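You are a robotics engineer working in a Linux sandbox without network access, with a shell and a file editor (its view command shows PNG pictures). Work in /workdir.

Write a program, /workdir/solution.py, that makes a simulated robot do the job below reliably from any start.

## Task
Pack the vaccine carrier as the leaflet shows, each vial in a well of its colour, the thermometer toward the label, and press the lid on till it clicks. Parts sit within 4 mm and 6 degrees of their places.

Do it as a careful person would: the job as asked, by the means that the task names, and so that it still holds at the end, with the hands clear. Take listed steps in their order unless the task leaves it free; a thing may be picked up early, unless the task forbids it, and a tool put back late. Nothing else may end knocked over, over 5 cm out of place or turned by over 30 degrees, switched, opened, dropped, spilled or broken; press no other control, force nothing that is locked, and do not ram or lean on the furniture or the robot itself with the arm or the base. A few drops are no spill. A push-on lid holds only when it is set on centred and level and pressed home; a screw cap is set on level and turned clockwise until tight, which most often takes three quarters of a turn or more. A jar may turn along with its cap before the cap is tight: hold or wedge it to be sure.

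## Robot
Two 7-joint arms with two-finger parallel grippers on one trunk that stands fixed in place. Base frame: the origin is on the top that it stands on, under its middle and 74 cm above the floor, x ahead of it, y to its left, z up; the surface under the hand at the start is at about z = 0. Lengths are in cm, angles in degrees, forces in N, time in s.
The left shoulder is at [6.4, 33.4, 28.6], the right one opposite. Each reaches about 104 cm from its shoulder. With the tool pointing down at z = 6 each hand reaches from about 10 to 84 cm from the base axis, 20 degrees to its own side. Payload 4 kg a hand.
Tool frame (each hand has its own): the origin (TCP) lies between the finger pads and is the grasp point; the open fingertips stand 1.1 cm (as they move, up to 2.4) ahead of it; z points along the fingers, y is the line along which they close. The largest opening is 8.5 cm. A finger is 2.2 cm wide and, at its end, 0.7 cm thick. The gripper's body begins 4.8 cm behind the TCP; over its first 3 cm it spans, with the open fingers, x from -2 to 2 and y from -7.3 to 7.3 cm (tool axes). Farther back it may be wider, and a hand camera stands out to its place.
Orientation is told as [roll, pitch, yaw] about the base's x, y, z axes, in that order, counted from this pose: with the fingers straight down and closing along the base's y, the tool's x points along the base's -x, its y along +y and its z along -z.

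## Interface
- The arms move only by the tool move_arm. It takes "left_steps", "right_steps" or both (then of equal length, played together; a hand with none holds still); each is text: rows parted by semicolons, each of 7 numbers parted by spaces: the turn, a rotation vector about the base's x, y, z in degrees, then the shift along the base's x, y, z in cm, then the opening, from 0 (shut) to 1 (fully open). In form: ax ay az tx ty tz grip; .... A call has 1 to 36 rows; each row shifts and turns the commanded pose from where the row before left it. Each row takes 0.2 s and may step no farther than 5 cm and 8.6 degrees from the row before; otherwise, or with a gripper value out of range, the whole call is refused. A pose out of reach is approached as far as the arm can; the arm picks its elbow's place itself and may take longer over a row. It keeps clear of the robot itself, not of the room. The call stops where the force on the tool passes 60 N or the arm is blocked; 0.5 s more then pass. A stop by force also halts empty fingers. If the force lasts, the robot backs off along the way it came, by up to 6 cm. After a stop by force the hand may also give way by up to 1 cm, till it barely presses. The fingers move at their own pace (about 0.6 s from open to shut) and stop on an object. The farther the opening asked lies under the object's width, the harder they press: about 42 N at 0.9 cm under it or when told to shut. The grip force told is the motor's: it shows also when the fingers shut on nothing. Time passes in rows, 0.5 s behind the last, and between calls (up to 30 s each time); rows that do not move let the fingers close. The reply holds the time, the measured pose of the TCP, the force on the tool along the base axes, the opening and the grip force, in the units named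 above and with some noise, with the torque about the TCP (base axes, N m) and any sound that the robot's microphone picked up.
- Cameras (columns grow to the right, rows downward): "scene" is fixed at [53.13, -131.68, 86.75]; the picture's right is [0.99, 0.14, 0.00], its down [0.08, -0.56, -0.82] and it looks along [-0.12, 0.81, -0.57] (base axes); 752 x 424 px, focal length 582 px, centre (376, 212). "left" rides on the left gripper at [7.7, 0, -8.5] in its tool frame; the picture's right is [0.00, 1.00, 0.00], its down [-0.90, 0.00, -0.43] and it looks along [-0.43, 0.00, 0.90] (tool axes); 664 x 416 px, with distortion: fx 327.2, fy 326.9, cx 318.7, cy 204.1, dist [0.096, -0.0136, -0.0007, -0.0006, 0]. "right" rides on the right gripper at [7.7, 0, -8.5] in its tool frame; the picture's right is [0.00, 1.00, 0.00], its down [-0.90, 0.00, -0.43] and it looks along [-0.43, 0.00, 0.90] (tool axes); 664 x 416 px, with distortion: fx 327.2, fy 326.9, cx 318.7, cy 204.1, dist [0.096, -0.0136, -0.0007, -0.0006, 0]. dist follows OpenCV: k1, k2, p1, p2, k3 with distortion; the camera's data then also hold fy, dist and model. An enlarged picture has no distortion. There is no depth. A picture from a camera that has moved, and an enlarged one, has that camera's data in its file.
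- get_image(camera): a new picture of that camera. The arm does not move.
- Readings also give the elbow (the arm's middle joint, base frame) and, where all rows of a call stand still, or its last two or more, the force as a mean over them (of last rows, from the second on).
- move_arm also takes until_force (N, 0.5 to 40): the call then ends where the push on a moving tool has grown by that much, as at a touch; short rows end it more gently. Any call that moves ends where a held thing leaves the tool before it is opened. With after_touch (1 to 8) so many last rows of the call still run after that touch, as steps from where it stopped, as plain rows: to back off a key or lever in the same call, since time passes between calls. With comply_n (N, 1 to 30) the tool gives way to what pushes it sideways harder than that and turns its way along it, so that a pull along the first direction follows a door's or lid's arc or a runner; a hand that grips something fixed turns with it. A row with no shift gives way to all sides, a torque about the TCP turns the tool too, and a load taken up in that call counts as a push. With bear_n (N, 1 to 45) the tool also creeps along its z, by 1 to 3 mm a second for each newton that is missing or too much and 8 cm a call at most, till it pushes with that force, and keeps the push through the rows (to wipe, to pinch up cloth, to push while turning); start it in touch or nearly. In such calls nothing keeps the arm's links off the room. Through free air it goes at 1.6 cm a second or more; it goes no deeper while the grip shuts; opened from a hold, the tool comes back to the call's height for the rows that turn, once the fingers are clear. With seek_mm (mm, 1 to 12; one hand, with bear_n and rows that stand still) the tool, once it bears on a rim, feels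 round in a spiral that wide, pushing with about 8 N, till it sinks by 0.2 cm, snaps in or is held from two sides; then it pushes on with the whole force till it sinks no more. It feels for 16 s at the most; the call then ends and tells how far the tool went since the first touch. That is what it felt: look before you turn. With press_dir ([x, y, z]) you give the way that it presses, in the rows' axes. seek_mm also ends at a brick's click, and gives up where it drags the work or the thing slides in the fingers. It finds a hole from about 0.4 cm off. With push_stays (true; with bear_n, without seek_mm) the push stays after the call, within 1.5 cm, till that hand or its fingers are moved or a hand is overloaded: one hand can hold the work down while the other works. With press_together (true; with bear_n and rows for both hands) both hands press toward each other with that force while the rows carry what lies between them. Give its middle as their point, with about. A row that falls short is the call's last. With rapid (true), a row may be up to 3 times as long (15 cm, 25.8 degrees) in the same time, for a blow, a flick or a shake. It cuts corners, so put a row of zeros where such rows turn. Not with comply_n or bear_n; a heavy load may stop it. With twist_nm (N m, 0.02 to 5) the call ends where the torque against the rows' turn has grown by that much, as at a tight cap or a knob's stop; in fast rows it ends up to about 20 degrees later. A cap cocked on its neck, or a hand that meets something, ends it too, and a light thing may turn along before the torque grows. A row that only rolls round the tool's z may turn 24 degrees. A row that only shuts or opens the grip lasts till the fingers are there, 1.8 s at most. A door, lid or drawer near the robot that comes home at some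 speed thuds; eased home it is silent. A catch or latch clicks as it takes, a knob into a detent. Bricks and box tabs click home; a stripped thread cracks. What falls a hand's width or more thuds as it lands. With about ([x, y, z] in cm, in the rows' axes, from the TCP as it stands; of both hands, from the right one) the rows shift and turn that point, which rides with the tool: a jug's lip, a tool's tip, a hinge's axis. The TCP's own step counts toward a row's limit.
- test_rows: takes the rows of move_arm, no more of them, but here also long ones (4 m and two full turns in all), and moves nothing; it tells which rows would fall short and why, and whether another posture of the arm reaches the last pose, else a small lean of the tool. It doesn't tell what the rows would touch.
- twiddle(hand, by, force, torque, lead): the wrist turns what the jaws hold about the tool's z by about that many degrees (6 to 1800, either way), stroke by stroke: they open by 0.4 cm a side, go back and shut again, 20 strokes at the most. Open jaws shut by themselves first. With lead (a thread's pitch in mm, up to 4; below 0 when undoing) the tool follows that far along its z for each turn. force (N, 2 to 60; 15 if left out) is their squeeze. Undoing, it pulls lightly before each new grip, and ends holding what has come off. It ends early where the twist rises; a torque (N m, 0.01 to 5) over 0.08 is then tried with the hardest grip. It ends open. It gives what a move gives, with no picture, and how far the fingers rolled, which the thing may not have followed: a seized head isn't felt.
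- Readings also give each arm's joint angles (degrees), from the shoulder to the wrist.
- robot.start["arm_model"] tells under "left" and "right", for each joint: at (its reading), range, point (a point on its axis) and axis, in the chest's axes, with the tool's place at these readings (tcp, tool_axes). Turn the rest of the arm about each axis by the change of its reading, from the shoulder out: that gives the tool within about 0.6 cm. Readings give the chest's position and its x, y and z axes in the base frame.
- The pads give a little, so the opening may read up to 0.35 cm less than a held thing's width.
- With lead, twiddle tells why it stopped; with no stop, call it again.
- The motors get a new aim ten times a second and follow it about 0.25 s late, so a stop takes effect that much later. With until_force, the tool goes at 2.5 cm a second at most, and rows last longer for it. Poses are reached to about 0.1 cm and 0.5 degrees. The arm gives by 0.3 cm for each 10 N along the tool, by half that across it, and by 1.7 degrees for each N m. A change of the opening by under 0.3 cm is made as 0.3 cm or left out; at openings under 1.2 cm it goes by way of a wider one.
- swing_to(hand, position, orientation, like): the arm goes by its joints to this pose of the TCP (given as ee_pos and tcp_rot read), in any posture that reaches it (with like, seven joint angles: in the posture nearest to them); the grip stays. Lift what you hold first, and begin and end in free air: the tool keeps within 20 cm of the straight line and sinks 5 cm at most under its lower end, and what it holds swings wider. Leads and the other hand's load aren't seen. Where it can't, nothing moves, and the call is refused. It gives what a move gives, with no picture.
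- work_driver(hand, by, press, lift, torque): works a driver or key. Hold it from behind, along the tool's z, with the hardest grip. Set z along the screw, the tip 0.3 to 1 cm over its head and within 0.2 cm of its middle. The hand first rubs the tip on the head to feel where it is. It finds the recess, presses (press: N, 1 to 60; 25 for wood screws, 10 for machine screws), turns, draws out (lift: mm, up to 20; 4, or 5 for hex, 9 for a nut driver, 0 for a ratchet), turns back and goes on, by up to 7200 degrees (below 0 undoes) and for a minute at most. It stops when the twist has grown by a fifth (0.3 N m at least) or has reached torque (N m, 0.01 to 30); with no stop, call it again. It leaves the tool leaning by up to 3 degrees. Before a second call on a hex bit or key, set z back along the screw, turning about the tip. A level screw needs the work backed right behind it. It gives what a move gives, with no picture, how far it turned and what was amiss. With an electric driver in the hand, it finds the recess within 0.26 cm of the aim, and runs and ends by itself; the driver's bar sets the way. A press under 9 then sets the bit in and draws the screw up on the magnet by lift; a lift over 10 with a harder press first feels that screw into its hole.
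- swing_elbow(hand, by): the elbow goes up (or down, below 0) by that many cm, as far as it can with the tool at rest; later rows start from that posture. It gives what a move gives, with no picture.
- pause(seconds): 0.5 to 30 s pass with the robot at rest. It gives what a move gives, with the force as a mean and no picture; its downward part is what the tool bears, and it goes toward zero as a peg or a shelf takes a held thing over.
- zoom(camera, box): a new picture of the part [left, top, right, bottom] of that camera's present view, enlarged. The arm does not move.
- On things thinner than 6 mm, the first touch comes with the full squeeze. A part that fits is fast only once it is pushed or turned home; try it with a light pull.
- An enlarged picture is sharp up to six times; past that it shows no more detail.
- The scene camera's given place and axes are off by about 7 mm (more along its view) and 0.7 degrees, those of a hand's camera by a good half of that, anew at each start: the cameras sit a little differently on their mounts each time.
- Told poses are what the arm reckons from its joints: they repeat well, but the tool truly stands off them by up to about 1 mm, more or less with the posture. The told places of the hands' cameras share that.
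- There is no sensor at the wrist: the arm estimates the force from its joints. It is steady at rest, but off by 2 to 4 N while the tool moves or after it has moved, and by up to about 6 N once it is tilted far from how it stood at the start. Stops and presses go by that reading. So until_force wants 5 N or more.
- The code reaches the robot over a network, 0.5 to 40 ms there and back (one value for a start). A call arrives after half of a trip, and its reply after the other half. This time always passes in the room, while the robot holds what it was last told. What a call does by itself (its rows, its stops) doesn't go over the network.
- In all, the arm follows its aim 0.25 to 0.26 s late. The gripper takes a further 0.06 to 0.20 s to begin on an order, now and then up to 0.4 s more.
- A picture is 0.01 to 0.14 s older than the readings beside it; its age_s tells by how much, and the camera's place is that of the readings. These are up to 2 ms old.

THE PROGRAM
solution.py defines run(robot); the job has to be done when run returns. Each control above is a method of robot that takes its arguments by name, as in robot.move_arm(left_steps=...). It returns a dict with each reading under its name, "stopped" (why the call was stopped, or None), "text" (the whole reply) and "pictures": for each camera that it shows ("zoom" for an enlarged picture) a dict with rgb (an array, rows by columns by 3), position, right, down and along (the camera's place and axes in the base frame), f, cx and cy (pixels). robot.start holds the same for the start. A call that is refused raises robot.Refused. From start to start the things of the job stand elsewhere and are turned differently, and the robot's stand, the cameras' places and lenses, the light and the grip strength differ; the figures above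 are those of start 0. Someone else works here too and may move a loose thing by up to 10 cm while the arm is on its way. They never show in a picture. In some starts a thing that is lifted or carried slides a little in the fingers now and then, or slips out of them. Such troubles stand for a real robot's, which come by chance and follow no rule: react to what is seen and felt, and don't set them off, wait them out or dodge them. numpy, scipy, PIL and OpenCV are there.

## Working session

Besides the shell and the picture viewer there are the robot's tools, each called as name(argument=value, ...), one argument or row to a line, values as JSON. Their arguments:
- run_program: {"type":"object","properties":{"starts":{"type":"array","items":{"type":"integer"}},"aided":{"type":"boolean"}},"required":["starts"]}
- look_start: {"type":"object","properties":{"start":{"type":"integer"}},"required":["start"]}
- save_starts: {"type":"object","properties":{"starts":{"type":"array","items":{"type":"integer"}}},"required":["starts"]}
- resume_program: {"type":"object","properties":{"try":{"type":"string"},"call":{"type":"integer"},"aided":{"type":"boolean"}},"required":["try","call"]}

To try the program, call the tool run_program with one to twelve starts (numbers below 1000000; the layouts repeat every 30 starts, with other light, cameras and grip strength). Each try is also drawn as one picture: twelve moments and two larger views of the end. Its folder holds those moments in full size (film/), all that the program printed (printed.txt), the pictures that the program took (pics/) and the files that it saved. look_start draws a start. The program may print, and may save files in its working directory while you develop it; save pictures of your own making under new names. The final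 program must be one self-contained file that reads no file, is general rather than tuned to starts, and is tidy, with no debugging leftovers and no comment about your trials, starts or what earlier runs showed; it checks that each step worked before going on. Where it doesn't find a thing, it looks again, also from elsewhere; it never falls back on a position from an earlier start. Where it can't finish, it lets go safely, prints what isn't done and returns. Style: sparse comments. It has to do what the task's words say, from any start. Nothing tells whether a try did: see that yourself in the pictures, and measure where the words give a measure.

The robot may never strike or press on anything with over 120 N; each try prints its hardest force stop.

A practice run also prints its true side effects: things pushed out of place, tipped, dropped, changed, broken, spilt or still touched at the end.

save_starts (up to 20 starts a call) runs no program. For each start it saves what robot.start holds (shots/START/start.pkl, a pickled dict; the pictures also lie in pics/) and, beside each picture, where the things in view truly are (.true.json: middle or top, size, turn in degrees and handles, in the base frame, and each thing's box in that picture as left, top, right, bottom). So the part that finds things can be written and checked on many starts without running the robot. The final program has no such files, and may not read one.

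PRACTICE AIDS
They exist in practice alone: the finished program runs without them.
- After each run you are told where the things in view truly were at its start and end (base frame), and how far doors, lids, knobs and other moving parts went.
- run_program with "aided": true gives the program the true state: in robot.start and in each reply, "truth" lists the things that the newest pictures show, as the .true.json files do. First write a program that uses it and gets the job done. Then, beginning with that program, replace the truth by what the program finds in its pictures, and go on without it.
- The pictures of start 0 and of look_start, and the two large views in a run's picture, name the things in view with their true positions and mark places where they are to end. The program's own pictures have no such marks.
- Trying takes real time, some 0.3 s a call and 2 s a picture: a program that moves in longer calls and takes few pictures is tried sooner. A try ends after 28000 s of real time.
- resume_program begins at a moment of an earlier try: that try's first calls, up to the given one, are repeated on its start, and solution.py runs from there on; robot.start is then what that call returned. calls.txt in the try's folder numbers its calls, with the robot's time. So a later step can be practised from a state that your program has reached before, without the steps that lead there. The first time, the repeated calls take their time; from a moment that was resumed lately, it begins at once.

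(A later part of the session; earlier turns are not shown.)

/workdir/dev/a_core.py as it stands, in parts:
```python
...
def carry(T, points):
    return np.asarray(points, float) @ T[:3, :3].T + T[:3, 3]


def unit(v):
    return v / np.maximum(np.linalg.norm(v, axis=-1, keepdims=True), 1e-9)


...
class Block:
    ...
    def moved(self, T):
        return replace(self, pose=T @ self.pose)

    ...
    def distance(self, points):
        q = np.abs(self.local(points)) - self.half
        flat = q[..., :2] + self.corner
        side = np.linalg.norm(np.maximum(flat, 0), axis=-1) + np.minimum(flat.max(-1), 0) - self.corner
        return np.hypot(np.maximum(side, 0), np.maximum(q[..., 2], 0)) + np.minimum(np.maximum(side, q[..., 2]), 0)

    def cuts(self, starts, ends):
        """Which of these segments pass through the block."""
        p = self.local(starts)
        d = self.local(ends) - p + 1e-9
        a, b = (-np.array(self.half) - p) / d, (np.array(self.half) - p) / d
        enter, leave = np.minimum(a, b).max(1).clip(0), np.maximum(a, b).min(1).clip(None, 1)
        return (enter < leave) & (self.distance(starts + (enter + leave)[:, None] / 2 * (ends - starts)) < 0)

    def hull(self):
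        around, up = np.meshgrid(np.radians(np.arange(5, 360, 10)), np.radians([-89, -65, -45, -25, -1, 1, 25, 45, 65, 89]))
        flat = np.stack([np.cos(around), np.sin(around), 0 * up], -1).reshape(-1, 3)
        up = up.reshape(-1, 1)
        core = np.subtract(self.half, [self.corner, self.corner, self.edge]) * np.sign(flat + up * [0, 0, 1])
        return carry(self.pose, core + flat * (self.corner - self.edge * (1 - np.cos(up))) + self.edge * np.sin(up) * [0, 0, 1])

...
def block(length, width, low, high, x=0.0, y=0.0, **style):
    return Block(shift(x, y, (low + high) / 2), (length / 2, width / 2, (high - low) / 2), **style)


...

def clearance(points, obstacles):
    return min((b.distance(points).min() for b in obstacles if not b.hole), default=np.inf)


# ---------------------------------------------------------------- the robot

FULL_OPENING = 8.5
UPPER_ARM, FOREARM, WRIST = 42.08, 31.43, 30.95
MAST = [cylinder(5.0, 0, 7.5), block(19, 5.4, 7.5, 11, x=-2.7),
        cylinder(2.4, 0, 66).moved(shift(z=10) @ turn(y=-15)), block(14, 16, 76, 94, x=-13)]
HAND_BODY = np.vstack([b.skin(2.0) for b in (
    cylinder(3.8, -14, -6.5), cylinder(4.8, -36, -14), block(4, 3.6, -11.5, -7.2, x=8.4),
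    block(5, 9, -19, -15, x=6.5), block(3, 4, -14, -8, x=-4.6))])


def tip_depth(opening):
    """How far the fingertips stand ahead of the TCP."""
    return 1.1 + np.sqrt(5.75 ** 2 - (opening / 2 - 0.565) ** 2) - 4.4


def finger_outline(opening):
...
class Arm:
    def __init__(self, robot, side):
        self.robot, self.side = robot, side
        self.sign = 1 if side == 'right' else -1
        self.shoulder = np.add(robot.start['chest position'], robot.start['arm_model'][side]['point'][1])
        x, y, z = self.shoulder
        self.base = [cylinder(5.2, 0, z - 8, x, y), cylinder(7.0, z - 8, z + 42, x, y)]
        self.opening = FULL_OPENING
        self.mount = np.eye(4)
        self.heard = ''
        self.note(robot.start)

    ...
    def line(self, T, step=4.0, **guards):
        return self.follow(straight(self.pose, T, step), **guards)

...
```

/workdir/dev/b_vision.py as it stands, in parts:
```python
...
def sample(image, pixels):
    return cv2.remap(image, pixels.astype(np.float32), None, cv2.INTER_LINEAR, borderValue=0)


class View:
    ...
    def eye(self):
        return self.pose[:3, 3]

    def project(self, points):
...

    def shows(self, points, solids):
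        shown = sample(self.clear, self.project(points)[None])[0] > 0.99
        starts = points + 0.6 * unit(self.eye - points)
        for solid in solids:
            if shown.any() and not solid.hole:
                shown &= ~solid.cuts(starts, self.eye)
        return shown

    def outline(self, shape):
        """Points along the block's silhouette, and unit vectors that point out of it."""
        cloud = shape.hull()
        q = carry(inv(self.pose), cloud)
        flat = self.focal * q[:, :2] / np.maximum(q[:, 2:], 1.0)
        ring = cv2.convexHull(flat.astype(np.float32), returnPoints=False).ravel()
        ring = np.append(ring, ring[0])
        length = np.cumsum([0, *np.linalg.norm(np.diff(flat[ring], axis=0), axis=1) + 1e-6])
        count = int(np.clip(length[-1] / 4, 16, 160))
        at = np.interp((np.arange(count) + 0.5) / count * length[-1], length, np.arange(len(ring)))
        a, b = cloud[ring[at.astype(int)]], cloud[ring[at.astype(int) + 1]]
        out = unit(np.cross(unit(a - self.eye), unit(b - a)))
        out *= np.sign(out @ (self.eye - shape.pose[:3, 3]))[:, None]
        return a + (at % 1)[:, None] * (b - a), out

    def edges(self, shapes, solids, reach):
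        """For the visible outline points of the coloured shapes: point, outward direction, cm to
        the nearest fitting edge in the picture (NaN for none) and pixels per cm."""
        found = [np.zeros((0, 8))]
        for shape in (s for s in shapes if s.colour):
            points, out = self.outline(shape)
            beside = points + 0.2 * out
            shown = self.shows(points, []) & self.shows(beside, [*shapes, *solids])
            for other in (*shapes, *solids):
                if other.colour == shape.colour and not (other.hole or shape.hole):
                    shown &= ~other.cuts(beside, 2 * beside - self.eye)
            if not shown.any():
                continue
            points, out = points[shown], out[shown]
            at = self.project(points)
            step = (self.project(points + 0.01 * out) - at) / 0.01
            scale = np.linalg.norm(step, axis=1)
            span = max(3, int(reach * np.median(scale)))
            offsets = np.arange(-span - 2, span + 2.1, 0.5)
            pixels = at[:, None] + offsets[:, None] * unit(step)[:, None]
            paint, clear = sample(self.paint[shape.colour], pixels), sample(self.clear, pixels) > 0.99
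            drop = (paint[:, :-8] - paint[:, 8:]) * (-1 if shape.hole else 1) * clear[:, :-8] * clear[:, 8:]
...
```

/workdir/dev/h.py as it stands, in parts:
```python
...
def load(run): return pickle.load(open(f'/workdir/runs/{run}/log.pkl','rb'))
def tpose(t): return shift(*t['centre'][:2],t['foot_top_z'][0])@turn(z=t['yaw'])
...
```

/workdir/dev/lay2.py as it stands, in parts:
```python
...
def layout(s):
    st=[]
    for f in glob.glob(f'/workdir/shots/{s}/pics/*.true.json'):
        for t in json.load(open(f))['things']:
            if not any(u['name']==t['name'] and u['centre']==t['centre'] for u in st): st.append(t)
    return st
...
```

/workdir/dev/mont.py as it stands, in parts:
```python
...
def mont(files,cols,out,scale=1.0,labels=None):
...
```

```bash
cd /workdir/dev; cat t_aided.py; cat t3.py; cat lay2.py; cat mont.py; cat t2.py
```

```text
import pickle
LOG=[]
def snap(arm,tag,zoom=None):
    r=arm.robot.get_image(camera=arm.side)
    LOG.append(dict(tag=tag,cam=arm.side,pic=r['pictures'][arm.side],truth=r.get('truth'),pose=arm.pose.copy(),width=arm.width,opening=arm.opening))
    for t in r['truth']: remember(t)
    return r['truth']
KNOWN=[]
def remember(t):
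    same=[k for k in KNOWN if k['name']==t['name']]
    n={'ice pack':4,'vaccine vial':2,'diluent vial':2}.get(t['name'],1)
    d=lambda k:np.linalg.norm(np.subtract(k['centre'],t['centre']))
    if same and (len(same)>=n or min(map(d,same))<1): 
        k=min(same,key=d)
        if d(k)<1 or n==1: k.update(t)
    else: KNOWN.append(dict(t))
def tpose(t): return shift(*t['centre'][:2],t['foot_top_z'][0])@turn(z=t['yaw'])
SPEC={'ice pack':(9.5,2.8,1.5,180,(0,12,-12,22,-22)),'vial insert':(7.2,1.4,1.6,30,(0,15,-15)),'vaccine vial':(5,2.4,2.1,15,(20,-20,30,-30)),'diluent vial':(5,2.4,2.1,15,(20,-20,30,-30)),
 'thermometer':(6.8,1.2,1.5,180,(0,15,-15)),'foam pad':(3.4,1.8,1.4,90,(0,12,-12,22,-22)),'carrier lid':(9.2,1.4,2.0,180,(0,))}
def run(robot):
    try: main(robot)
    finally: pickle.dump(LOG,open('log.pkl','wb'))
def main(robot):
    L,R=Arm(robot,'left'),Arm(robot,'right')
    for t in robot.start['truth']: remember(t)
    def polar(a,b,r,z,roll): return shift(*(a.shoulder[:2]+r*turn(z=b)[:2,0]),z)@tool(b+roll)
    def say(a,tag,st): print('  ',tag,a.side[0],a.pose[:3,3].round(2),'F',a.force,'w',a.width,a.squeeze,(st or '')[:110] if not st or 'changed by' not in st else 'touch')
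    def go(a,T,**k):
        st=a.follow(a.route(a.pose,T,**k))
        if st: say(a,'GO',st);print(a.joints,T[:3,3]); raise Trouble(st)
    def park(a):
        a.line(at_height(a.pose,max(30,a.pose[2,3])))
        b=-55 if a is L else -10
        go(a,a.polar(b,36,36));say(a,'parked',a.swing(a.polar(b,18,63,180,80)));print(a.joints)
    def unpark(a):
        say(a,'unparked',a.swing(a.polar(-55 if a is L else -10,36,36)));print(a.joints)
    OFF=shift()
    for a in(L,R):
        b=heading(a.pose[:3,3]-a.shoulder)
        st=a.swing(polar(a,b,34,42,100 if a.sign*a.joints[6]<0 else 260));say(a,'home',st);print(a.joints)
    def look(a,x,y,z,roll):
        b=heading(np.array([x,y,0])-a.shoulder)
        go(a,shift(x,y,z)@tool(b+roll,20));snap(a,'survey')
    park(R)
    look(L,32,5,38,90);look(L,22,-5,38,180);park(L);unpark(R)
    for x,y,roll in[(42,-50,180),(55,-40,180),(45,-20,90),(35,0,180),(22,-8,180)]: look(R,x,y,38,roll)
    car=[k for k in KNOWN if k['name']=='vaccine carrier'][0];C=tpose(car)
    active=R;placed=[]
    def obstacles(but):
        o=MAST+L.base+R.base+[block(200,10,0,100,y=49).moved(C)]
        for k in KNOWN:
            if k is but or k.get('done'): continue
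            if k['name']=='leaflet': o.append(block(42,1,0,30).moved(tpose(k)@shift(y=-9.6)@turn(x=-28)))
            else: o.append(block(*k['size'][:2],0,k['size'][2],corner=1.2*('vial' in k['name'] and 'insert' not in k['name'])).moved(tpose(k)))
        return o
    inside=[block(21,1.1+1,0,9.7,y=9.45).moved(C@turn(z=90*k)) for k in range(4)]
    packs=[block(10.5,2.8,2,11.5,y=6.87).moved(C@turn(z=90*k)) for k in range(4)]
    def do(name,goal,sym,entry):
        nonlocal active
        for attempt in range(3):
            c=[k for k in KNOWN if k['name']==name and not k.get('done')]
            if not c: print('MISSING',name);return
            k=c[0];top,w,depth,step,leans=SPEC[name];P=tpose(k)
            if k['tilt']>20: print('FALLEN',k);k['done']=1;return
            pick=hand_points(w+1.6);put=hand_points(w+.6);obs=obstacles(k);best=[]
            for a in(R,L):
              for tz in range(0,360,step):
                for lean in leans:
                    G=shift(z=top-depth+.8)@tool(tz,lean)@shift(z=.8-tip_depth(w));T=P@G
                    s=min(a.slack(T),a.slack(at_height(T,25)))
                    if s<3: continue
                    c1=clearance(carry(T,pick),obs)
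                    for sz in range(0,360,sym):
                        Q=goal@turn(z=sz)@G
                        s2=min(a.slack(Q),a.slack(at_height(Q,25)))
                        if s2<3: continue
                        c2=clearance(carry(Q,put),packs) if name not in('ice pack','carrier lid','foam pad') else 1
                        best.append((min(c1,3)+3*min(c2,.6)+.05*min(s,s2,20)-.03*abs(lean)+.01*lean+(a is R)*1.5,a,G,T,Q,round(c1,1),round(c2,2),round(s),round(s2),lean))
            best.sort(key=lambda x:-x[0]);_,a,G,T,Q,*info=best[0];print('==',name,k['centre'],a.side,info)
            if a is not active: park(active);unpark(a);active=a
            a.opening=w+1.6
            a.line(at_height(a.pose,max(25,a.pose[2,3])));go(a,at_height(T,25))
            if not LOG[-1].get('tested'):
                r=a.test([T,at_height(T,25)]);print('   test',r['text'][:300],[x for x in r if x not in('text','pictures')][:6] if name=='vial insert' else '')
            def near(tr): 
                c=[t for t in tr if t['name']==name]
                return min(c,key=lambda t:np.linalg.norm(np.subtract(t['centre'],k['centre']))) if c else None
            def moved(tag):
                t=near(snap(a,tag+' '+name))
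                if t is None or spread(tpose(t),P)>.3: print('   MOVED at',tag,t and (t['centre'],t['yaw']),'from',P[:3,3],heading(P[:3,0]).round());k.update(t or {});return True
            if moved('high'): continue
            st=a.line(shift(z=5)@T) or a.settle(shift(z=5)@T)
            if st: say(a,'PRE',st);a.line(at_height(a.pose,25));k['done']=1;return
            if moved('pre'): continue
            st=a.line(T,until_force=8)
            if st: say(a,'DOWN',st)
            if moved('down'): a.line(at_height(a.pose,25));continue
            a.set_fingers(0);say(a,'grip',None);snap(a,'grip '+name)
            def inhand(tag):
                tr=snap(a,tag+' '+name);exp=carry(a.pose@inv(G),[0,0,top/2])
                c=[t for t in tr if t['name']==name]
                if c:
                    t=min(c,key=lambda t:np.linalg.norm(t['centre']-exp));d=(t['centre']-exp)@turn(z=yaw_of(a.pose)+180)[:3,:3]
                    if np.abs(d).max()>.3 or t['tilt']>2: print('   SLID',tag,d.round(1),'tilt',t['tilt'],'dyaw',round(wrap(t['yaw']-heading((a.pose@inv(G))[:3,0]))),'w',a.width,t['centre'],t['foot_top_z'])
                    return t
                print('   LOST',tag)
            st=a.line(at_height(T,25),step=3);t=inhand('held')
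            if not st: st=a.follow(a.route(a.pose,at_height(Q,25),late_turn=name=='carrier lid'));t=inhand('moved')
            if not st: st=a.line(shift(z=entry)@Q,step=3) or a.settle(shift(z=entry)@Q);t=inhand('over')
            if st:
                say(a,'CARRY',st);print(a.heard[-300:]);a.line(at_height(a.pose,30));snap(a,'lost')
                if t: k.update(t)
                continue
            st=a.line(shift(z=-.4)@Q,step=.4,until_force=6);say(a,'in %.2f'%(a.pose[2,3]-Q[2,3]),st);t=inhand('in')
            if name=='carrier lid':
                a.heard='';st=a.line(shift(z=-1.5)@a.pose,step=.1,until_force=38);say(a,'press %.2f'%(a.pose[2,3]-Q[2,3]),st);print([l for l in a.heard.split('\n') if not l.startswith(('left','right','chest','clock'))]);inhand('pressed')
            a.set_fingers(w+.6);a.line(at_height(a.pose,25));tr=snap(a,'after '+name)
            t=min([t for t in tr if t['name']==name],key=lambda t:spread(tpose(t),goal))
            print('   end',(inv(C)@tpose(t))[:3,3].round(2),round(wrap(t['yaw']-car['yaw'])),t['tilt']);k.update(t);k['done']=1
            return
    for j in range(4): do('ice pack',C@turn(z=90*j)@shift(0,6.87,2),180,8.2)
    do('vial insert',C@shift(z=2),360,10)
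    for n,x in(('vaccine vial',-2.7),('diluent vial',2.7)):
        for y in(2.7,-2.7): do(n,C@shift(x,y,2.4),15,2.3)
    do('thermometer',C@shift(0,-3.1,2.4)@turn(z=90),180,2.6)
    do('foam pad',C@shift(z=9.3),90,2.8)
    do('carrier lid',C@shift(z=8.7),180,4.8)
from h import *
np.set_printoptions(suppress=True,linewidth=160)
MT=pickle.load(open('mounts.pkl','rb'));MT['010_start5']=np.zeros(6)
for run in ['009_start3','010_start5','010_start7','010_start8']:
    L=load(run);a=fake(L);a.mount=twist(MT[run]);print(run);cnt=0
    for e in L:
        tag,_,n=e['tag'].partition(' ')
        if e['cam']!='right' or tag not in('grip','held','moved','over') or 'foam' in n: continue
        v=a.view(e);t=[t for t in e['truth'] if t['name']==n]
        if not t: continue
        t=min(t,key=lambda t:apart(tpose(t),v.tool)[0])
        if tag=='grip':
            G=inv(v.tool)@fit(SH[n],tpose(t),[v],STANDING).pose;c0=carry(inv(v.tool),t['centre']);line=f'{n:14s}';cnt+=1
        if run.endswith('5') and cnt>1: continue
        F=v.tool@shift(z=1.6)
        f=fit(SH[n],v.tool@G,[v],(.5,.15,.5,.3,4,8 if 'insert' in n else .5),frame=F)
        d=inv(F)@f.pose@inv(v.tool@G)@F
        if tag!='over': line+=f" | {f.support:.2f} {d[:3,3].round(2)} {rotvec(d)[1:].round(1)}".replace('  ',' ')
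        if tag=='moved': print(line,(carry(inv(v.tool),t['centre'])-c0).round(1),t['tilt'])
from h import *
import json,glob
def layout(s):
    st=[]
    for f in glob.glob(f'/workdir/shots/{s}/pics/*.true.json'):
        for t in json.load(open(f))['things']:
            if not any(u['name']==t['name'] and u['centre']==t['centre'] for u in st): st.append(t)
    return st
if __name__=='__main__':
    import collections;Y=collections.defaultdict(list)
    for s in range(30):
        st=layout(s);c=[t for t in st if t['name']=='vaccine carrier']
        if not c: continue
        C=tpose(c[0])
        for t in st:
            p=carry(inv(C),t['centre']);Y[t['name']].append([*p[:2],carry(inv(C)@tpose(t),block(*t['size'][:2],0,1).hull())[:,1].max()])
    for k,v in Y.items(): print(k,len(v),np.min(v,0).round(0)[:2],np.max(v,0).round(1))
import sys,cv2,numpy as np
def mont(files,cols,out,scale=1.0,labels=None):
    ims=[cv2.imread(f) if isinstance(f,str) else f for f in files]
    ims=[cv2.resize(i,None,fx=scale,fy=scale,interpolation=cv2.INTER_AREA if scale<1 else cv2.INTER_CUBIC) if scale!=1 else i.copy() for i in ims]
    h=max(i.shape[0] for i in ims); w=max(i.shape[1] for i in ims)
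    rows=(len(ims)+cols-1)//cols
    M=np.zeros((rows*h,cols*w,3),np.uint8)
    for k,i in enumerate(ims):
        if labels: cv2.putText(i,str(labels[k]),(5,18),cv2.FONT_HERSHEY_SIMPLEX,0.6,(0,255,255),2)
        M[k//cols*h:k//cols*h+i.shape[0],k%cols*w:k%cols*w+i.shape[1]]=i
    cv2.imwrite(out,M)
if __name__=='__main__':
    mont(sys.argv[4:],int(sys.argv[2]),sys.argv[1],float(sys.argv[3]),[f[-22:] for f in sys.argv[4:]])
from h import *
np.set_printoptions(suppress=True,linewidth=160)
L=load('006_start3');a=fake(L)
V=[a.view(e) for e in L if not e['zoom']]
tr=lambda v,n:[t for t in v.e['truth'] if t['name']==n]
C=tpose(tr(V[0],'vaccine carrier')[0])
f=calibrate(a,CARRIER,C,V[:5],[]);print(f.pose[:3,3].round(2),f.seen,f.agreed,a.mount[:3,3].round(3),rotvec(a.mount).round(2))
V=[a.view(e) for e in L if not e['zoom']]+[a.view(e) for e in load('009_start3') if e['cam']=='right']
def dims(name,make,d0,tags,zfree=False,minscale=10):
    d=np.array(list(d0.values()),float);obs=[]
    for v in V:
        if not v.e['tag'].startswith(tags): continue
        for t in tr(v,name):
            if t['tilt']>2 or t['foot_top_z'][0]>.5: continue
            T=tpose(t)
            if np.linalg.norm(v.eye-T[:3,3])>327/minscale: continue
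            obs.append([v,T])
    for it in range(6):
        A=np.diag(1/np.full(len(d),.5)**2);b=A@(np.array(list(d0.values()))-d);n=0;res=[]
        for o in obs:
            v,T=o;S=make(*d);f=fit(S,T,[v],(1,1,0,0,0,5),reaches=(.6,.3,.15) if it==0 else (.15,.1));o[1]=T=f.pose
            if f.support<.35: continue
            J=[];r=[];w=[]
            for k,s in enumerate(S):
                if not s.colour: continue
                P=placed(S,T);E=v.edges([P[k]],P[:k]+P[k+1:],.3 if it<2 else .12);E=E[~np.isnan(E[:,6])]
                if not len(E): continue
                h=lambda dd:(make(*dd)[k].moved(T).hull()@E[:,3:6].T).max(0)
                Jd=np.column_stack([(h(d+.01*e)-h(d))/.01 for e in np.eye(len(d))])
                J.append(np.hstack([Jd,leverage(E,T)[:,[0,1,5]]]));r.append(E[:,6]);w.append((E[:,7]/(1+(E[:,6]*E[:,7]/(3 if it<2 else 1))**2))**2);res+=list(E[:,6]*E[:,7])
            J=np.vstack(J);r=np.hstack(r);w=np.hstack(w);H=(J.T*w)@J;g=(J.T*w)@r;m=len(d);Hp=np.linalg.inv(H[m:,m:]+np.diag([1,1,.04]))
            A+=H[:m,:m]-H[:m,m:]@Hp@H[m:,:m];b+=g[:m]-H[:m,m:]@Hp@g[m:];n+=1
        d+=np.linalg.solve(A,b)
    print(name,n,'views, px',round(np.median(np.abs(res)),2),{k:(round(float(x),2),round(float(s),2)) for k,x,s in zip(d0,d,np.sqrt(np.diag(np.linalg.inv(A))))})
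T=('pre','high','down','grip','pack','insert','thermo','foam','lid','carrier','after','held')
dims('vaccine carrier',lambda w,lo,hi:[block(w,w,lo,hi,colour='blue',hole=True)],dict(w=18.6,lo=8.7,hi=9.7),('carrier','high','survey'),minscale=7)
dims('ice pack',lambda l,w,h,c,e,r,dz:[block(l,w,0,h,corner=c,edge=e,colour='ice'),cylinder(r,dz-.01,dz,colour='ice',hole=True)],dict(l=10.5,w=2.8,h=9.5,c=.45,e=.45,r=.9,dz=9.54),T)
dims('vial insert',lambda r,lo,hi,p,px,py,ph,yy:[*(cylinder(r,lo,hi,x,y,colour='red' if x<0 else 'green') for x in(-p,p) for y in(-p,p)),block(px,py,ph-.05,ph,y=yy,colour='light'),*INSERT[5:]],dict(r=1.5,lo=.4,hi=2.05,p=2.7,px=1.75,py=3.3,ph=2.4,yy=-3.1),T)
for n,c in(('vaccine vial','red'),('diluent vial','green')):
    dims(n,lambda r,lo,hi,rb,b0,b1:[cylinder(r,lo,hi,colour=c),cylinder(rb,b0,b1,colour=c),cylinder(1.15,0,3.6)],dict(r=1.06,lo=4.7,hi=5,rb=1.2,b0=2.4,b1=3),T)
dims('thermometer',lambda l,w,h,c:[block(l,w,0,h,corner=c,edge=c,colour='yellow')],dict(l=2.7,w=1.2,h=6.8,c=.1),T)
dims('foam pad',lambda l,h,c,e:[block(l,l,0,h,corner=c,edge=e,colour='dark')],dict(l=10.2,h=1.6,c=.3,e=.3),('pre','high','down','foam','after'))
dims('carrier lid',lambda l,w,lo,hi,c,pl,px:[block(l,w,lo,hi,corner=c,edge=c,colour='blue'),*(block(pl,w,6.2,8.2,x,corner=.2,colour='blue') for x in(-px,px))],dict(l=10.8,w=1.5,lo=8,hi=9.2,c=.3,pl=1.2,px=4.8),T)
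mont([v.raw[...,::-1] for v in V if v.e['tag']=='lid'],2,'m1.png')
```

View /workdir/start0/pics/000_scene.png

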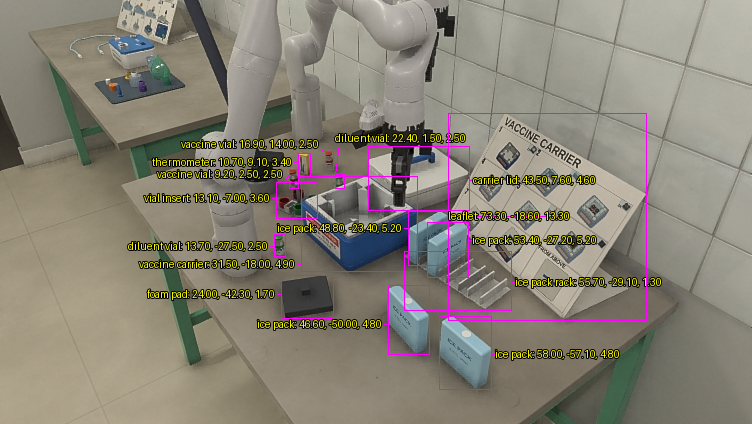

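```bash
cd /workdir/dev; cat > plot_lay.py <<'EOF'
from lay2 import *
import sys
COL={'ice pack':(255,200,100),'vial insert':(200,0,200),'vaccine vial':(0,0,255),'diluent vial':(0,180,0),'thermometer':(0,200,220),'foam pad':(60,60,60),'carrier lid':(160,160,160),'vaccine carrier':(200,60,0),'leaflet':(120,180,200),'ice pack rack':(200,200,200)}
ims=[]
for s in range(30):
    st=layout(s);S=pickle.load(open(f'/workdir/shots/{s}/start.pkl','rb'))
    k=2.0;im=np.full((270,250,3),255,np.uint8)
    px=lambda p:np.stack([(np.asarray(p)[...,0]+25)*k,(55-np.asarray(p)[...,1])*k],-1).astype(np.int32)
    for t in sorted(st,key=lambda t:-t['size'][0]*t['size'][1]):
        h=block(*t['size'][:2],0,1).moved(tpose(t)).hull()
        cv2.fillConvexPoly(im,cv2.convexHull(px(h)),COL.get(t['name'],(0,0,0)))
        if t['name']=='vaccine carrier':
            cv2.line(im,*map(tuple,px(carry(tpose(t),[[-60,44,0],[60,44,0]])).tolist()),(0,0,0),1)
            cv2.line(im,*map(tuple,px(carry(tpose(t),[[-8,-10,0],[8,-10,0]])).tolist()),(0,0,255),2)
    for side in('left','right'):
        sh=np.add(S['chest position'],S['arm_model'][side]['point'][1]);cv2.circle(im,tuple(px(sh).tolist()),int(5.2*k),(0,0,0),1)
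    cv2.circle(im,tuple(px([0,0]).tolist()),int(5*k),(0,0,0),-1)
    cv2.rectangle(im,(0,0),(249,269),(0,0,0),1);cv2.putText(im,f'{s} n={len(st)}',(150,260),0,.5,(0,0,0),1)
    ims.append(im)
mont(ims,6,'m1.png')
EOF
python3 plot_lay.py; python3 - <<'EOF'
import pickle,numpy as np
for s in range(0,40,3):
    S=pickle.load(open(f'/workdir/shots/{s}/start.pkl','rb'))
    print(s,[np.round(np.add(S['chest position'],S['arm_model'][d]['point'][1]),1).tolist() for d in('left','right')],S['left_ee_pos'],S['right_ee_pos'],np.round(S['pictures']['scene']['position']))
EOF
```

```text
0 [[6.4, 33.4, 28.6], [6.4, -33.4, 28.6]] [45.95, -2.69, 38.14] [43.87, -38.63, 27.99] [  53. -132.   87.]
3 [[6.3, 33.4, 28.6], [5.6, -33.4, 28.6]] [45.76, 4.48, 38.1] [44.49, -31.29, 37.18] [ 29. -93.  69.]
6 [[6.1, 33.5, 28.6], [6.2, -33.5, 28.6]] [53.73, 8.21, 31.7] [49.19, -45.1, 27.96] [ 36. -97.  70.]
9 [[6.3, 33.5, 28.6], [5.6, -33.4, 28.6]] [45.85, 3.51, 38.14] [44.78, -30.81, 28.51] [ 56. -86.  84.]
12 [[6.2, 33.5, 28.6], [6.2, -33.5, 28.6]] [54.04, 5.41, 29.92] [53.91, -43.72, 29.96] [  56. -151.  120.]
15 [[6.1, 33.5, 28.6], [6.5, -32.8, 28.6]] [53.82, 7.37, 29.3] [43.22, -32.89, 34.46] [ 48. -92.  66.]
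18 [[6.3, 33.4, 28.6], [5.8, -33.5, 28.6]] [45.67, -5.08, 38.18] [42.81, -61.88, 29.3] [  3. -90.  82.]
21 [[6.3, 33.4, 28.6], [6.5, -33.0, 28.6]] [45.95, -0.23, 37.93] [32.66, -32.39, 38.07] [-27. -93. 156.]
24 [[6.4, 33.4, 28.6], [5.9, -33.5, 28.6]] [45.95, -2.12, 36.84] [48.63, -57.5, 27.26] [-74.  12.  86.]
27 [[6.3, 33.4, 28.6], [6.0, -33.5, 28.6]] [45.96, -2.02, 38.16] [50.39, -54.3, 28.6] [-2. 30. 94.]
30 [[6.4, 33.4, 28.6], [6.5, -32.9, 28.6]] [45.98, -2.4, 38.11] [33.08, -31.92, 37.03] [ 35. -86.  89.]
33 [[6.3, 33.5, 28.6], [5.6, -33.4, 28.6]] [45.79, 3.9, 38.11] [38.82, -24.68, 37.94] [ 33. -91.  72.]
36 [[6.2, 33.5, 28.6], [6.4, -32.7, 28.6]] [45.26, 8.05, 33.39] [43.84, -31.99, 29.11] [-18. -12.  94.]
39 [[6.2, 33.5, 28.6], [6.3, -33.4, 28.6]] [45.38, 7.62, 37.74] [48.68, -34.94, 28.58] [  51. -162.  108.]
```

View /workdir/dev/m1.png

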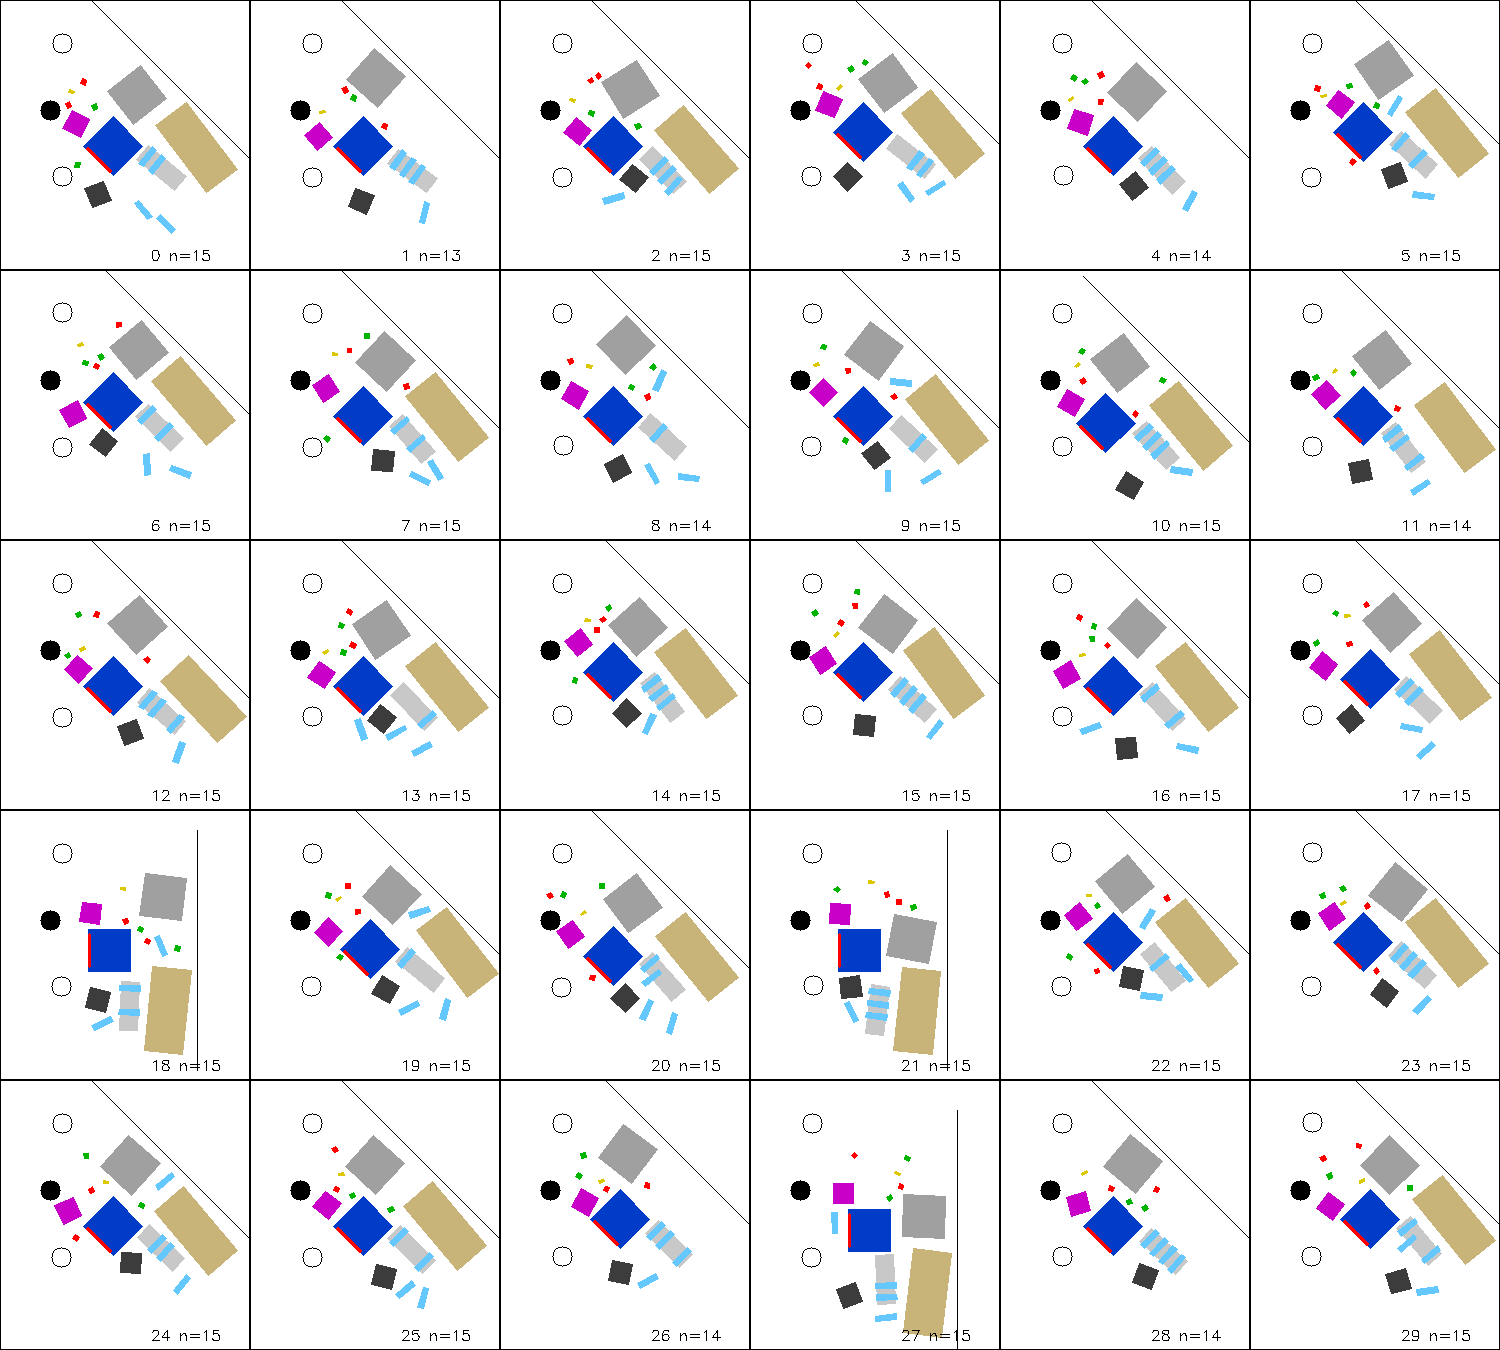

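```bash
cd /workdir/dev; df -h /workdir | tail -1; python3 - <<'EOF'
import re
s=open('a_core.py').read()
a=s.index('    def cuts(self');b=s.index('    def hull(self')
s=s[:a]+s[b:]
s=s.replace('''def clearance(points, obstacles):
    return min((b.distance(points).min() for b in obstacles if not b.hole), default=np.inf)
''','''def clearance(points, obstacles):
    return min((b.distance(points).min() for b in obstacles if not b.hole), default=np.inf)


def hits(blocks, eye, rays):
    """For each block and ray, how far from the eye the ray enters the block (inf if it misses)."""
    poses = np.array([b.pose for b in blocks])
    half, corner = np.array([b.half for b in blocks])[:, None], np.array([[b.corner] for b in blocks])
    p, d = (eye - poses[:, None, :3, 3]) @ poses[:, :3, :3], rays @ poses[:, :3, :3] + 1e-9
    a, b = (-half - p) / d, (half - p) / d
    enter, leave = np.minimum(a, b).max(2), np.maximum(a, b).min(2)
    p, d, core = p[..., :2], d[..., :2], half[..., :2] - corner[..., None]
    at = p + enter[..., None] * d
    rounded, q = (np.abs(at) > core).all(2) & (corner > 0), p - np.sign(at) * core
    pace, nearest = (d * d).sum(2), -(q * d).sum(2)
    root = np.sqrt(np.maximum(nearest ** 2 - pace * ((q * q).sum(2) - corner ** 2), 0))
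    enter = np.where(rounded, np.maximum(enter, (nearest - root) / pace), enter)
    leave = np.where(rounded, np.minimum(leave, (nearest + root) / pace), leave)
    return np.where((enter < leave) & (leave > 0), enter, np.inf)
''')
s=s.replace('''        self.mount = np.eye(4)
        self.heard''','''        self.mount, self.calibrated, self.table_colour = np.eye(4), False, None
        self.heard''')
open('a_core.py','w').write(s)
s=open('b_vision.py').read()
a=s.index('    def shows(self');b=s.index('    def outline(self')
s=s[:a]+'''    def shows(self, points, solids=()):
        shown = sample(self.clear, self.project(points)[None])[0] > 0.99
        solids = [s for s in solids if not s.hole]
        if solids:
            shown &= hits(solids, self.eye, unit(points - self.eye)).min(0) > np.linalg.norm(points - self.eye, axis=1) - 0.6
        return shown

    def bounds(self, shape, points, out, others):
        """At which of these outline points the shape's colour is to be seen ending."""
        others = [s for s in others if s is not shape and not s.hole]
        if not others:
            return np.ones(len(points), bool)
        rays = unit(np.vstack([points - 0.1 * out, points + 0.25 * out]) - self.eye)
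        inside, outside = np.split(hits([shape, *others], self.eye, rays), 2, axis=1)
        alike = np.array([s.colour == shape.colour for s in others])
        depth = np.linalg.norm(points - self.eye, axis=1)
        covered = inside[1:][~alike].min(0, initial=np.inf) < np.minimum(inside[0], depth) - 0.05
        behind = outside[1:].min(0)
        merged = alike[outside[1:].argmin(0)] & np.isfinite(behind) & (not shape.hole)
        return ~covered & ~merged & (behind > depth - 0.6)

'''+s[b:]
a=s.index('            beside = points');b=s.index('            points, out = points[shown]')
s=s[:a]+'''            shown = self.shows(points)
            if shown.any():
                shown &= self.bounds(shape, points, out, [*shapes, *solids])
            if not shown.any():
                continue
'''+s[b:]
open('b_vision.py','w').write(s)
EOF
python3 t3.py
```

```text
/dev/vda        252G  3.0G   79G   4% /
009_start3
ice pack       | 0.85 [ 0.02 -0.  -0.03] [-0.1 0. ] | 0.93 [ 0.06 0.01 -0.05] [-0.1 -0.1] | 0.77 [ 0.18 0.16 -0.01] [0.1 0.2] [-0.   0.1 -0. ] 0
ice pack       | 0.98 [ 0.02 0.  -0.02] [-0.1 0. ] | 0.95 [ 0.01 -0.04 -0.01] [-0.2 -0. ] | 0.95 [-0.12 -0.15 -0.05] [-0.1 -0. ] [-0.1 -0.1  0. ] 0
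ice pack       | 0.93 [ 0.02 -0.  -0.03] [-0.1 0. ] | 0.88 [ 0.03 0.01 -0.01] [-0.1 -0.4] | 0.82 [-0.06 -0.16 0.24] [-0. -0.2] [0.  0.  0.3] 1
ice pack       | 0.92 [-0.01 -0.  0.02] [0. 0.] | 0.93 [-0.01 -0.01 -0. ] [-0.1 0. ] | 0.86 [ 0.06 -0.28 0.65] [-0.2 0.2] [ 0.  -0.1  0.7] 0
vial insert    | 0.93 [ 0.03 0.  -0.05] [-0.2 -0. ] | 0.94 [ 0.06 -0.  -0.04] [-0.2 -0. ] | 0.89 [ 0.07 -0.1  0.01] [-0.9 -3.8] [-0.1 -0.  -0. ] 1
vaccine vial   | 0.91 [ 0.01 -0.  -0.02] [-0.1 0.1] | 0.90 [ 0.06 0.03 -0.12] [-0.9 0.1] | 0.82 [-0.12 -0.19 0.19] [1.9 0. ] [ 0. -0. -0.] 0
vaccine vial   | 0.90 [-0.03 -0.  0.04] [ 0.2 -0. ] | 0.86 [-0.05 -0.03 0.08] [0.3 0. ] | 0.88 [-0.11 -0.23 0.1 ] [ 0.3 -0. ] [-0.   0.1 -0. ] 1
diluent vial   | 0.79 [ 0.12 0.  -0.16] [-0.9 0. ] | 0.79 [-0.12 -0.02 0.25] [2.1 0. ] | 0.75 [-0.06 -0.1  0.17] [ 1.9 -0. ] [ 0.1 -0.  -0. ] 1
diluent vial   | 0.78 [ 0.11 0.  -0.15] [-0.9 -0. ] | 0.77 [-0.14 -0.04 0.17] [ 1.8 -0. ] | 0.84 [-0.1  0.2  0.11] [ 1.2 -0. ] [ 0.1 -0.1 -0. ] 0
thermometer    | 0.88 [-0.03 0.01 0.04] [0. 0.] | 0.83 [-0.09 0.01 0.33] [ 0.6 -0. ] | 0.93 [0.04 0.02 0.16] [ 0.1 -0. ] [ 0.  -0.1  0.2] 0
carrier lid    | 0.60 [-0.49 -0.01 0.24] [1.7 0.2] | 0.67 [-0.05 0.  0.11] [-0.4 0.1] | 0.69 [-0.04 0.01 0.03] [-0.1 0.1] [ 0. -0. -0.] 0
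010_start5
ice pack       | 0.88 [ 0.42 -0.03 -0.49] [-0.6 0.3] | 0.89 [ 0.41 0.  -0.47] [-0.5 0.3] | 0.91 [ 0.23 0.08 -0.42] [-0.5 0.4] [-0.2  0.   0.1] 0
010_start7
ice pack       | 0.97 [ 0.02 -0.  -0.02] [-0.1 0. ] | 0.97 [ 0.02 -0.03 0.01] [ 0.1 -0.1] | 0.94 [-0.06 -0.24 -0.02] [ 0. -0.] [ 0.1 -0.1 -0. ] 0
ice pack       | 0.94 [ 0.03 0.  -0.05] [-0.2 -0. ] | 0.95 [ 0.03 0.  -0.03] [-0.2 -0.2] | 0.97 [ 0.18 -0.09 0.01] [-0.1 -0.1] [0.  0.1 0. ] 0
ice pack       | 0.97 [ 0.02 -0.  -0.01] [-0.1 0. ] | 0.94 [ 0.02 0.02 -0.02] [-0.  0.3] | 0.89 [ 0.24 -0.07 -0.01] [-0.  0.1] [ 0.  -0.   0.1] 0
ice pack       | 0.97 [ 0.03 0.  -0.04] [-0. 0.] | 0.96 [ 0.03 -0.02 0.01] [ 0. -0.] | 0.87 [ 0.06 0.15 -0.02] [-0.1 0.1] [ 0.  -0.1  0.1] 0
vial insert    | 0.94 [ 0.02 0.  -0.04] [-0.1 0. ] | 0.96 [ 0.03 -0.01 -0.02] [-0.1 -0. ] | 0.91 [-0.03 0.26 -0.03] [-0. 0.] [-0.  0.  0.] 1
vaccine vial   | 0.67 [-0.11 -0.01 0.15] [ 1.2 -0. ] | 0.72 [-0.14 -0.05 0.19] [ 1.5 -0. ] | 0.69 [-0.25 0.12 0.15] [ 1.3 -0. ] [-0.  0. -0.] 1
diluent vial   | 0.83 [ 0.1 -0.01 -0.13] [-1.2 -0. ] | 0.74 [-0.21 0.  0.25] [ 2. -0.] | 0.87 [-0.2  0.01 0.1 ] [1. 0.] [-0.1  0.  -0. ] 0
thermometer    | 0.98 [ 0.16 -0.  -0.16] [-1.2 0. ] | 1.00 [ 0.02 0.05 -0.07] [0.1 0. ] | 1.00 [0.05 0.04 0.11] [1.9 0. ] [ 0. -0. -0.] 0
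carrier lid    | 0.64 [-0.51 -0.02 0.25] [1.6 0.1] | 0.73 [-0.01 -0.02 0.08] [-0.6 -0.1] | 0.75 [-0.01 -0.02 0.08] [-0.6 0. ] [-0.1  0.  -0. ] 1
010_start8
ice pack       | 0.97 [ 0.01 0.  -0.01] [-0.1 -0. ] | 0.95 [ 0.01 -0.  -0.01] [-0.2 -0.1] | 0.96 [-0.03 0.21 -0.02] [-0.3 -0.1] [-0.1  0.1  0. ] 1
ice pack       | 0.93 [-0.  -0.  0.01] [-0. 0.] | 0.97 [ 0.  0.03 -0.01] [-0.1 -0.1] | 0.95 [-0.18 -0.16 -0.04] [0. 0.1] [ 0.  -0.1  0.1] 1
ice pack       | 0.98 [ 0.02 0.  -0.02] [-0.1 0. ] | 0.95 [ 0.05 0.  -0.04] [-0.1 -0.1] | 0.91 [ 0.03 -0.02 -0.06] [ 0. -0.1] [-0.  0.  0.] 0
ice pack       | 0.97 [-0.03 -0.  0.04] [-0.1 -0. ] | 0.97 [-0.01 -0.01 -0.03] [-0.1 -0.1] | 0.90 [ 0.04 -0.13 0.02] [-0.1 0. ] [0.  0.1 0.1] 0
vial insert    | 0.92 [ 0.02 -0.01 -0.03] [-0.1 -0. ] | 0.95 [ 0.04 -0.04 -0.04] [-0.2 -0.1] | 0.93 [-0.02 -0.08 -0.02] [ 0.2 -0. ] [ 0.1  0.  -0. ] 0
vaccine vial   | 0.77 [ 0.04 0.  -0.05] [-0.1 0. ] | 0.65 [-0.08 -0.01 0.14] [1.5 0. ] | 0.62 [-0.05 -0.2  0.22] [ 2.2 -0. ] [ 0.2 -0.1  0. ] 0
vaccine vial   | 0.96 [-0.08 0.  0.13] [ 0.4 -0. ] | 0.90 [-0.12 -0.02 0.09] [ 0.4 -0. ] | 0.96 [-0.34 0.09 0.12] [ 0.2 -0. ] [-0.1 -0.  -0. ] 1
diluent vial   | 0.75 [-0.06 0.  0.08] [ 1.1 -0. ] | 0.77 [-0.02 0.02 0.07] [ 0.6 -0. ] | 0.80 [-0.29 0.15 0.13] [ 1.6 -0. ] [-0.2  0.1  0. ] 1
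thermometer    | 0.96 [ 0.09 -0.02 -0.1 ] [-0.5 0.2] | 1.00 [ 0.07 -0.02 -0.08] [-0.6 0.2] | 1.00 [-0.16 -0.11 0.04] [-0.5 0.2] [-0.1 -0.1 -0. ] 1
carrier lid    | 0.64 [-0.45 -0.01 0.2 ] [1.6 0.2] | 0.75 [-0.1 -0.01 0.08] [-0.3 -0. ] | 0.69 [ 0.15 -0.21 0.05] [-0.1 -0.2] [ 0.3 -0.2  0. ] 0
```

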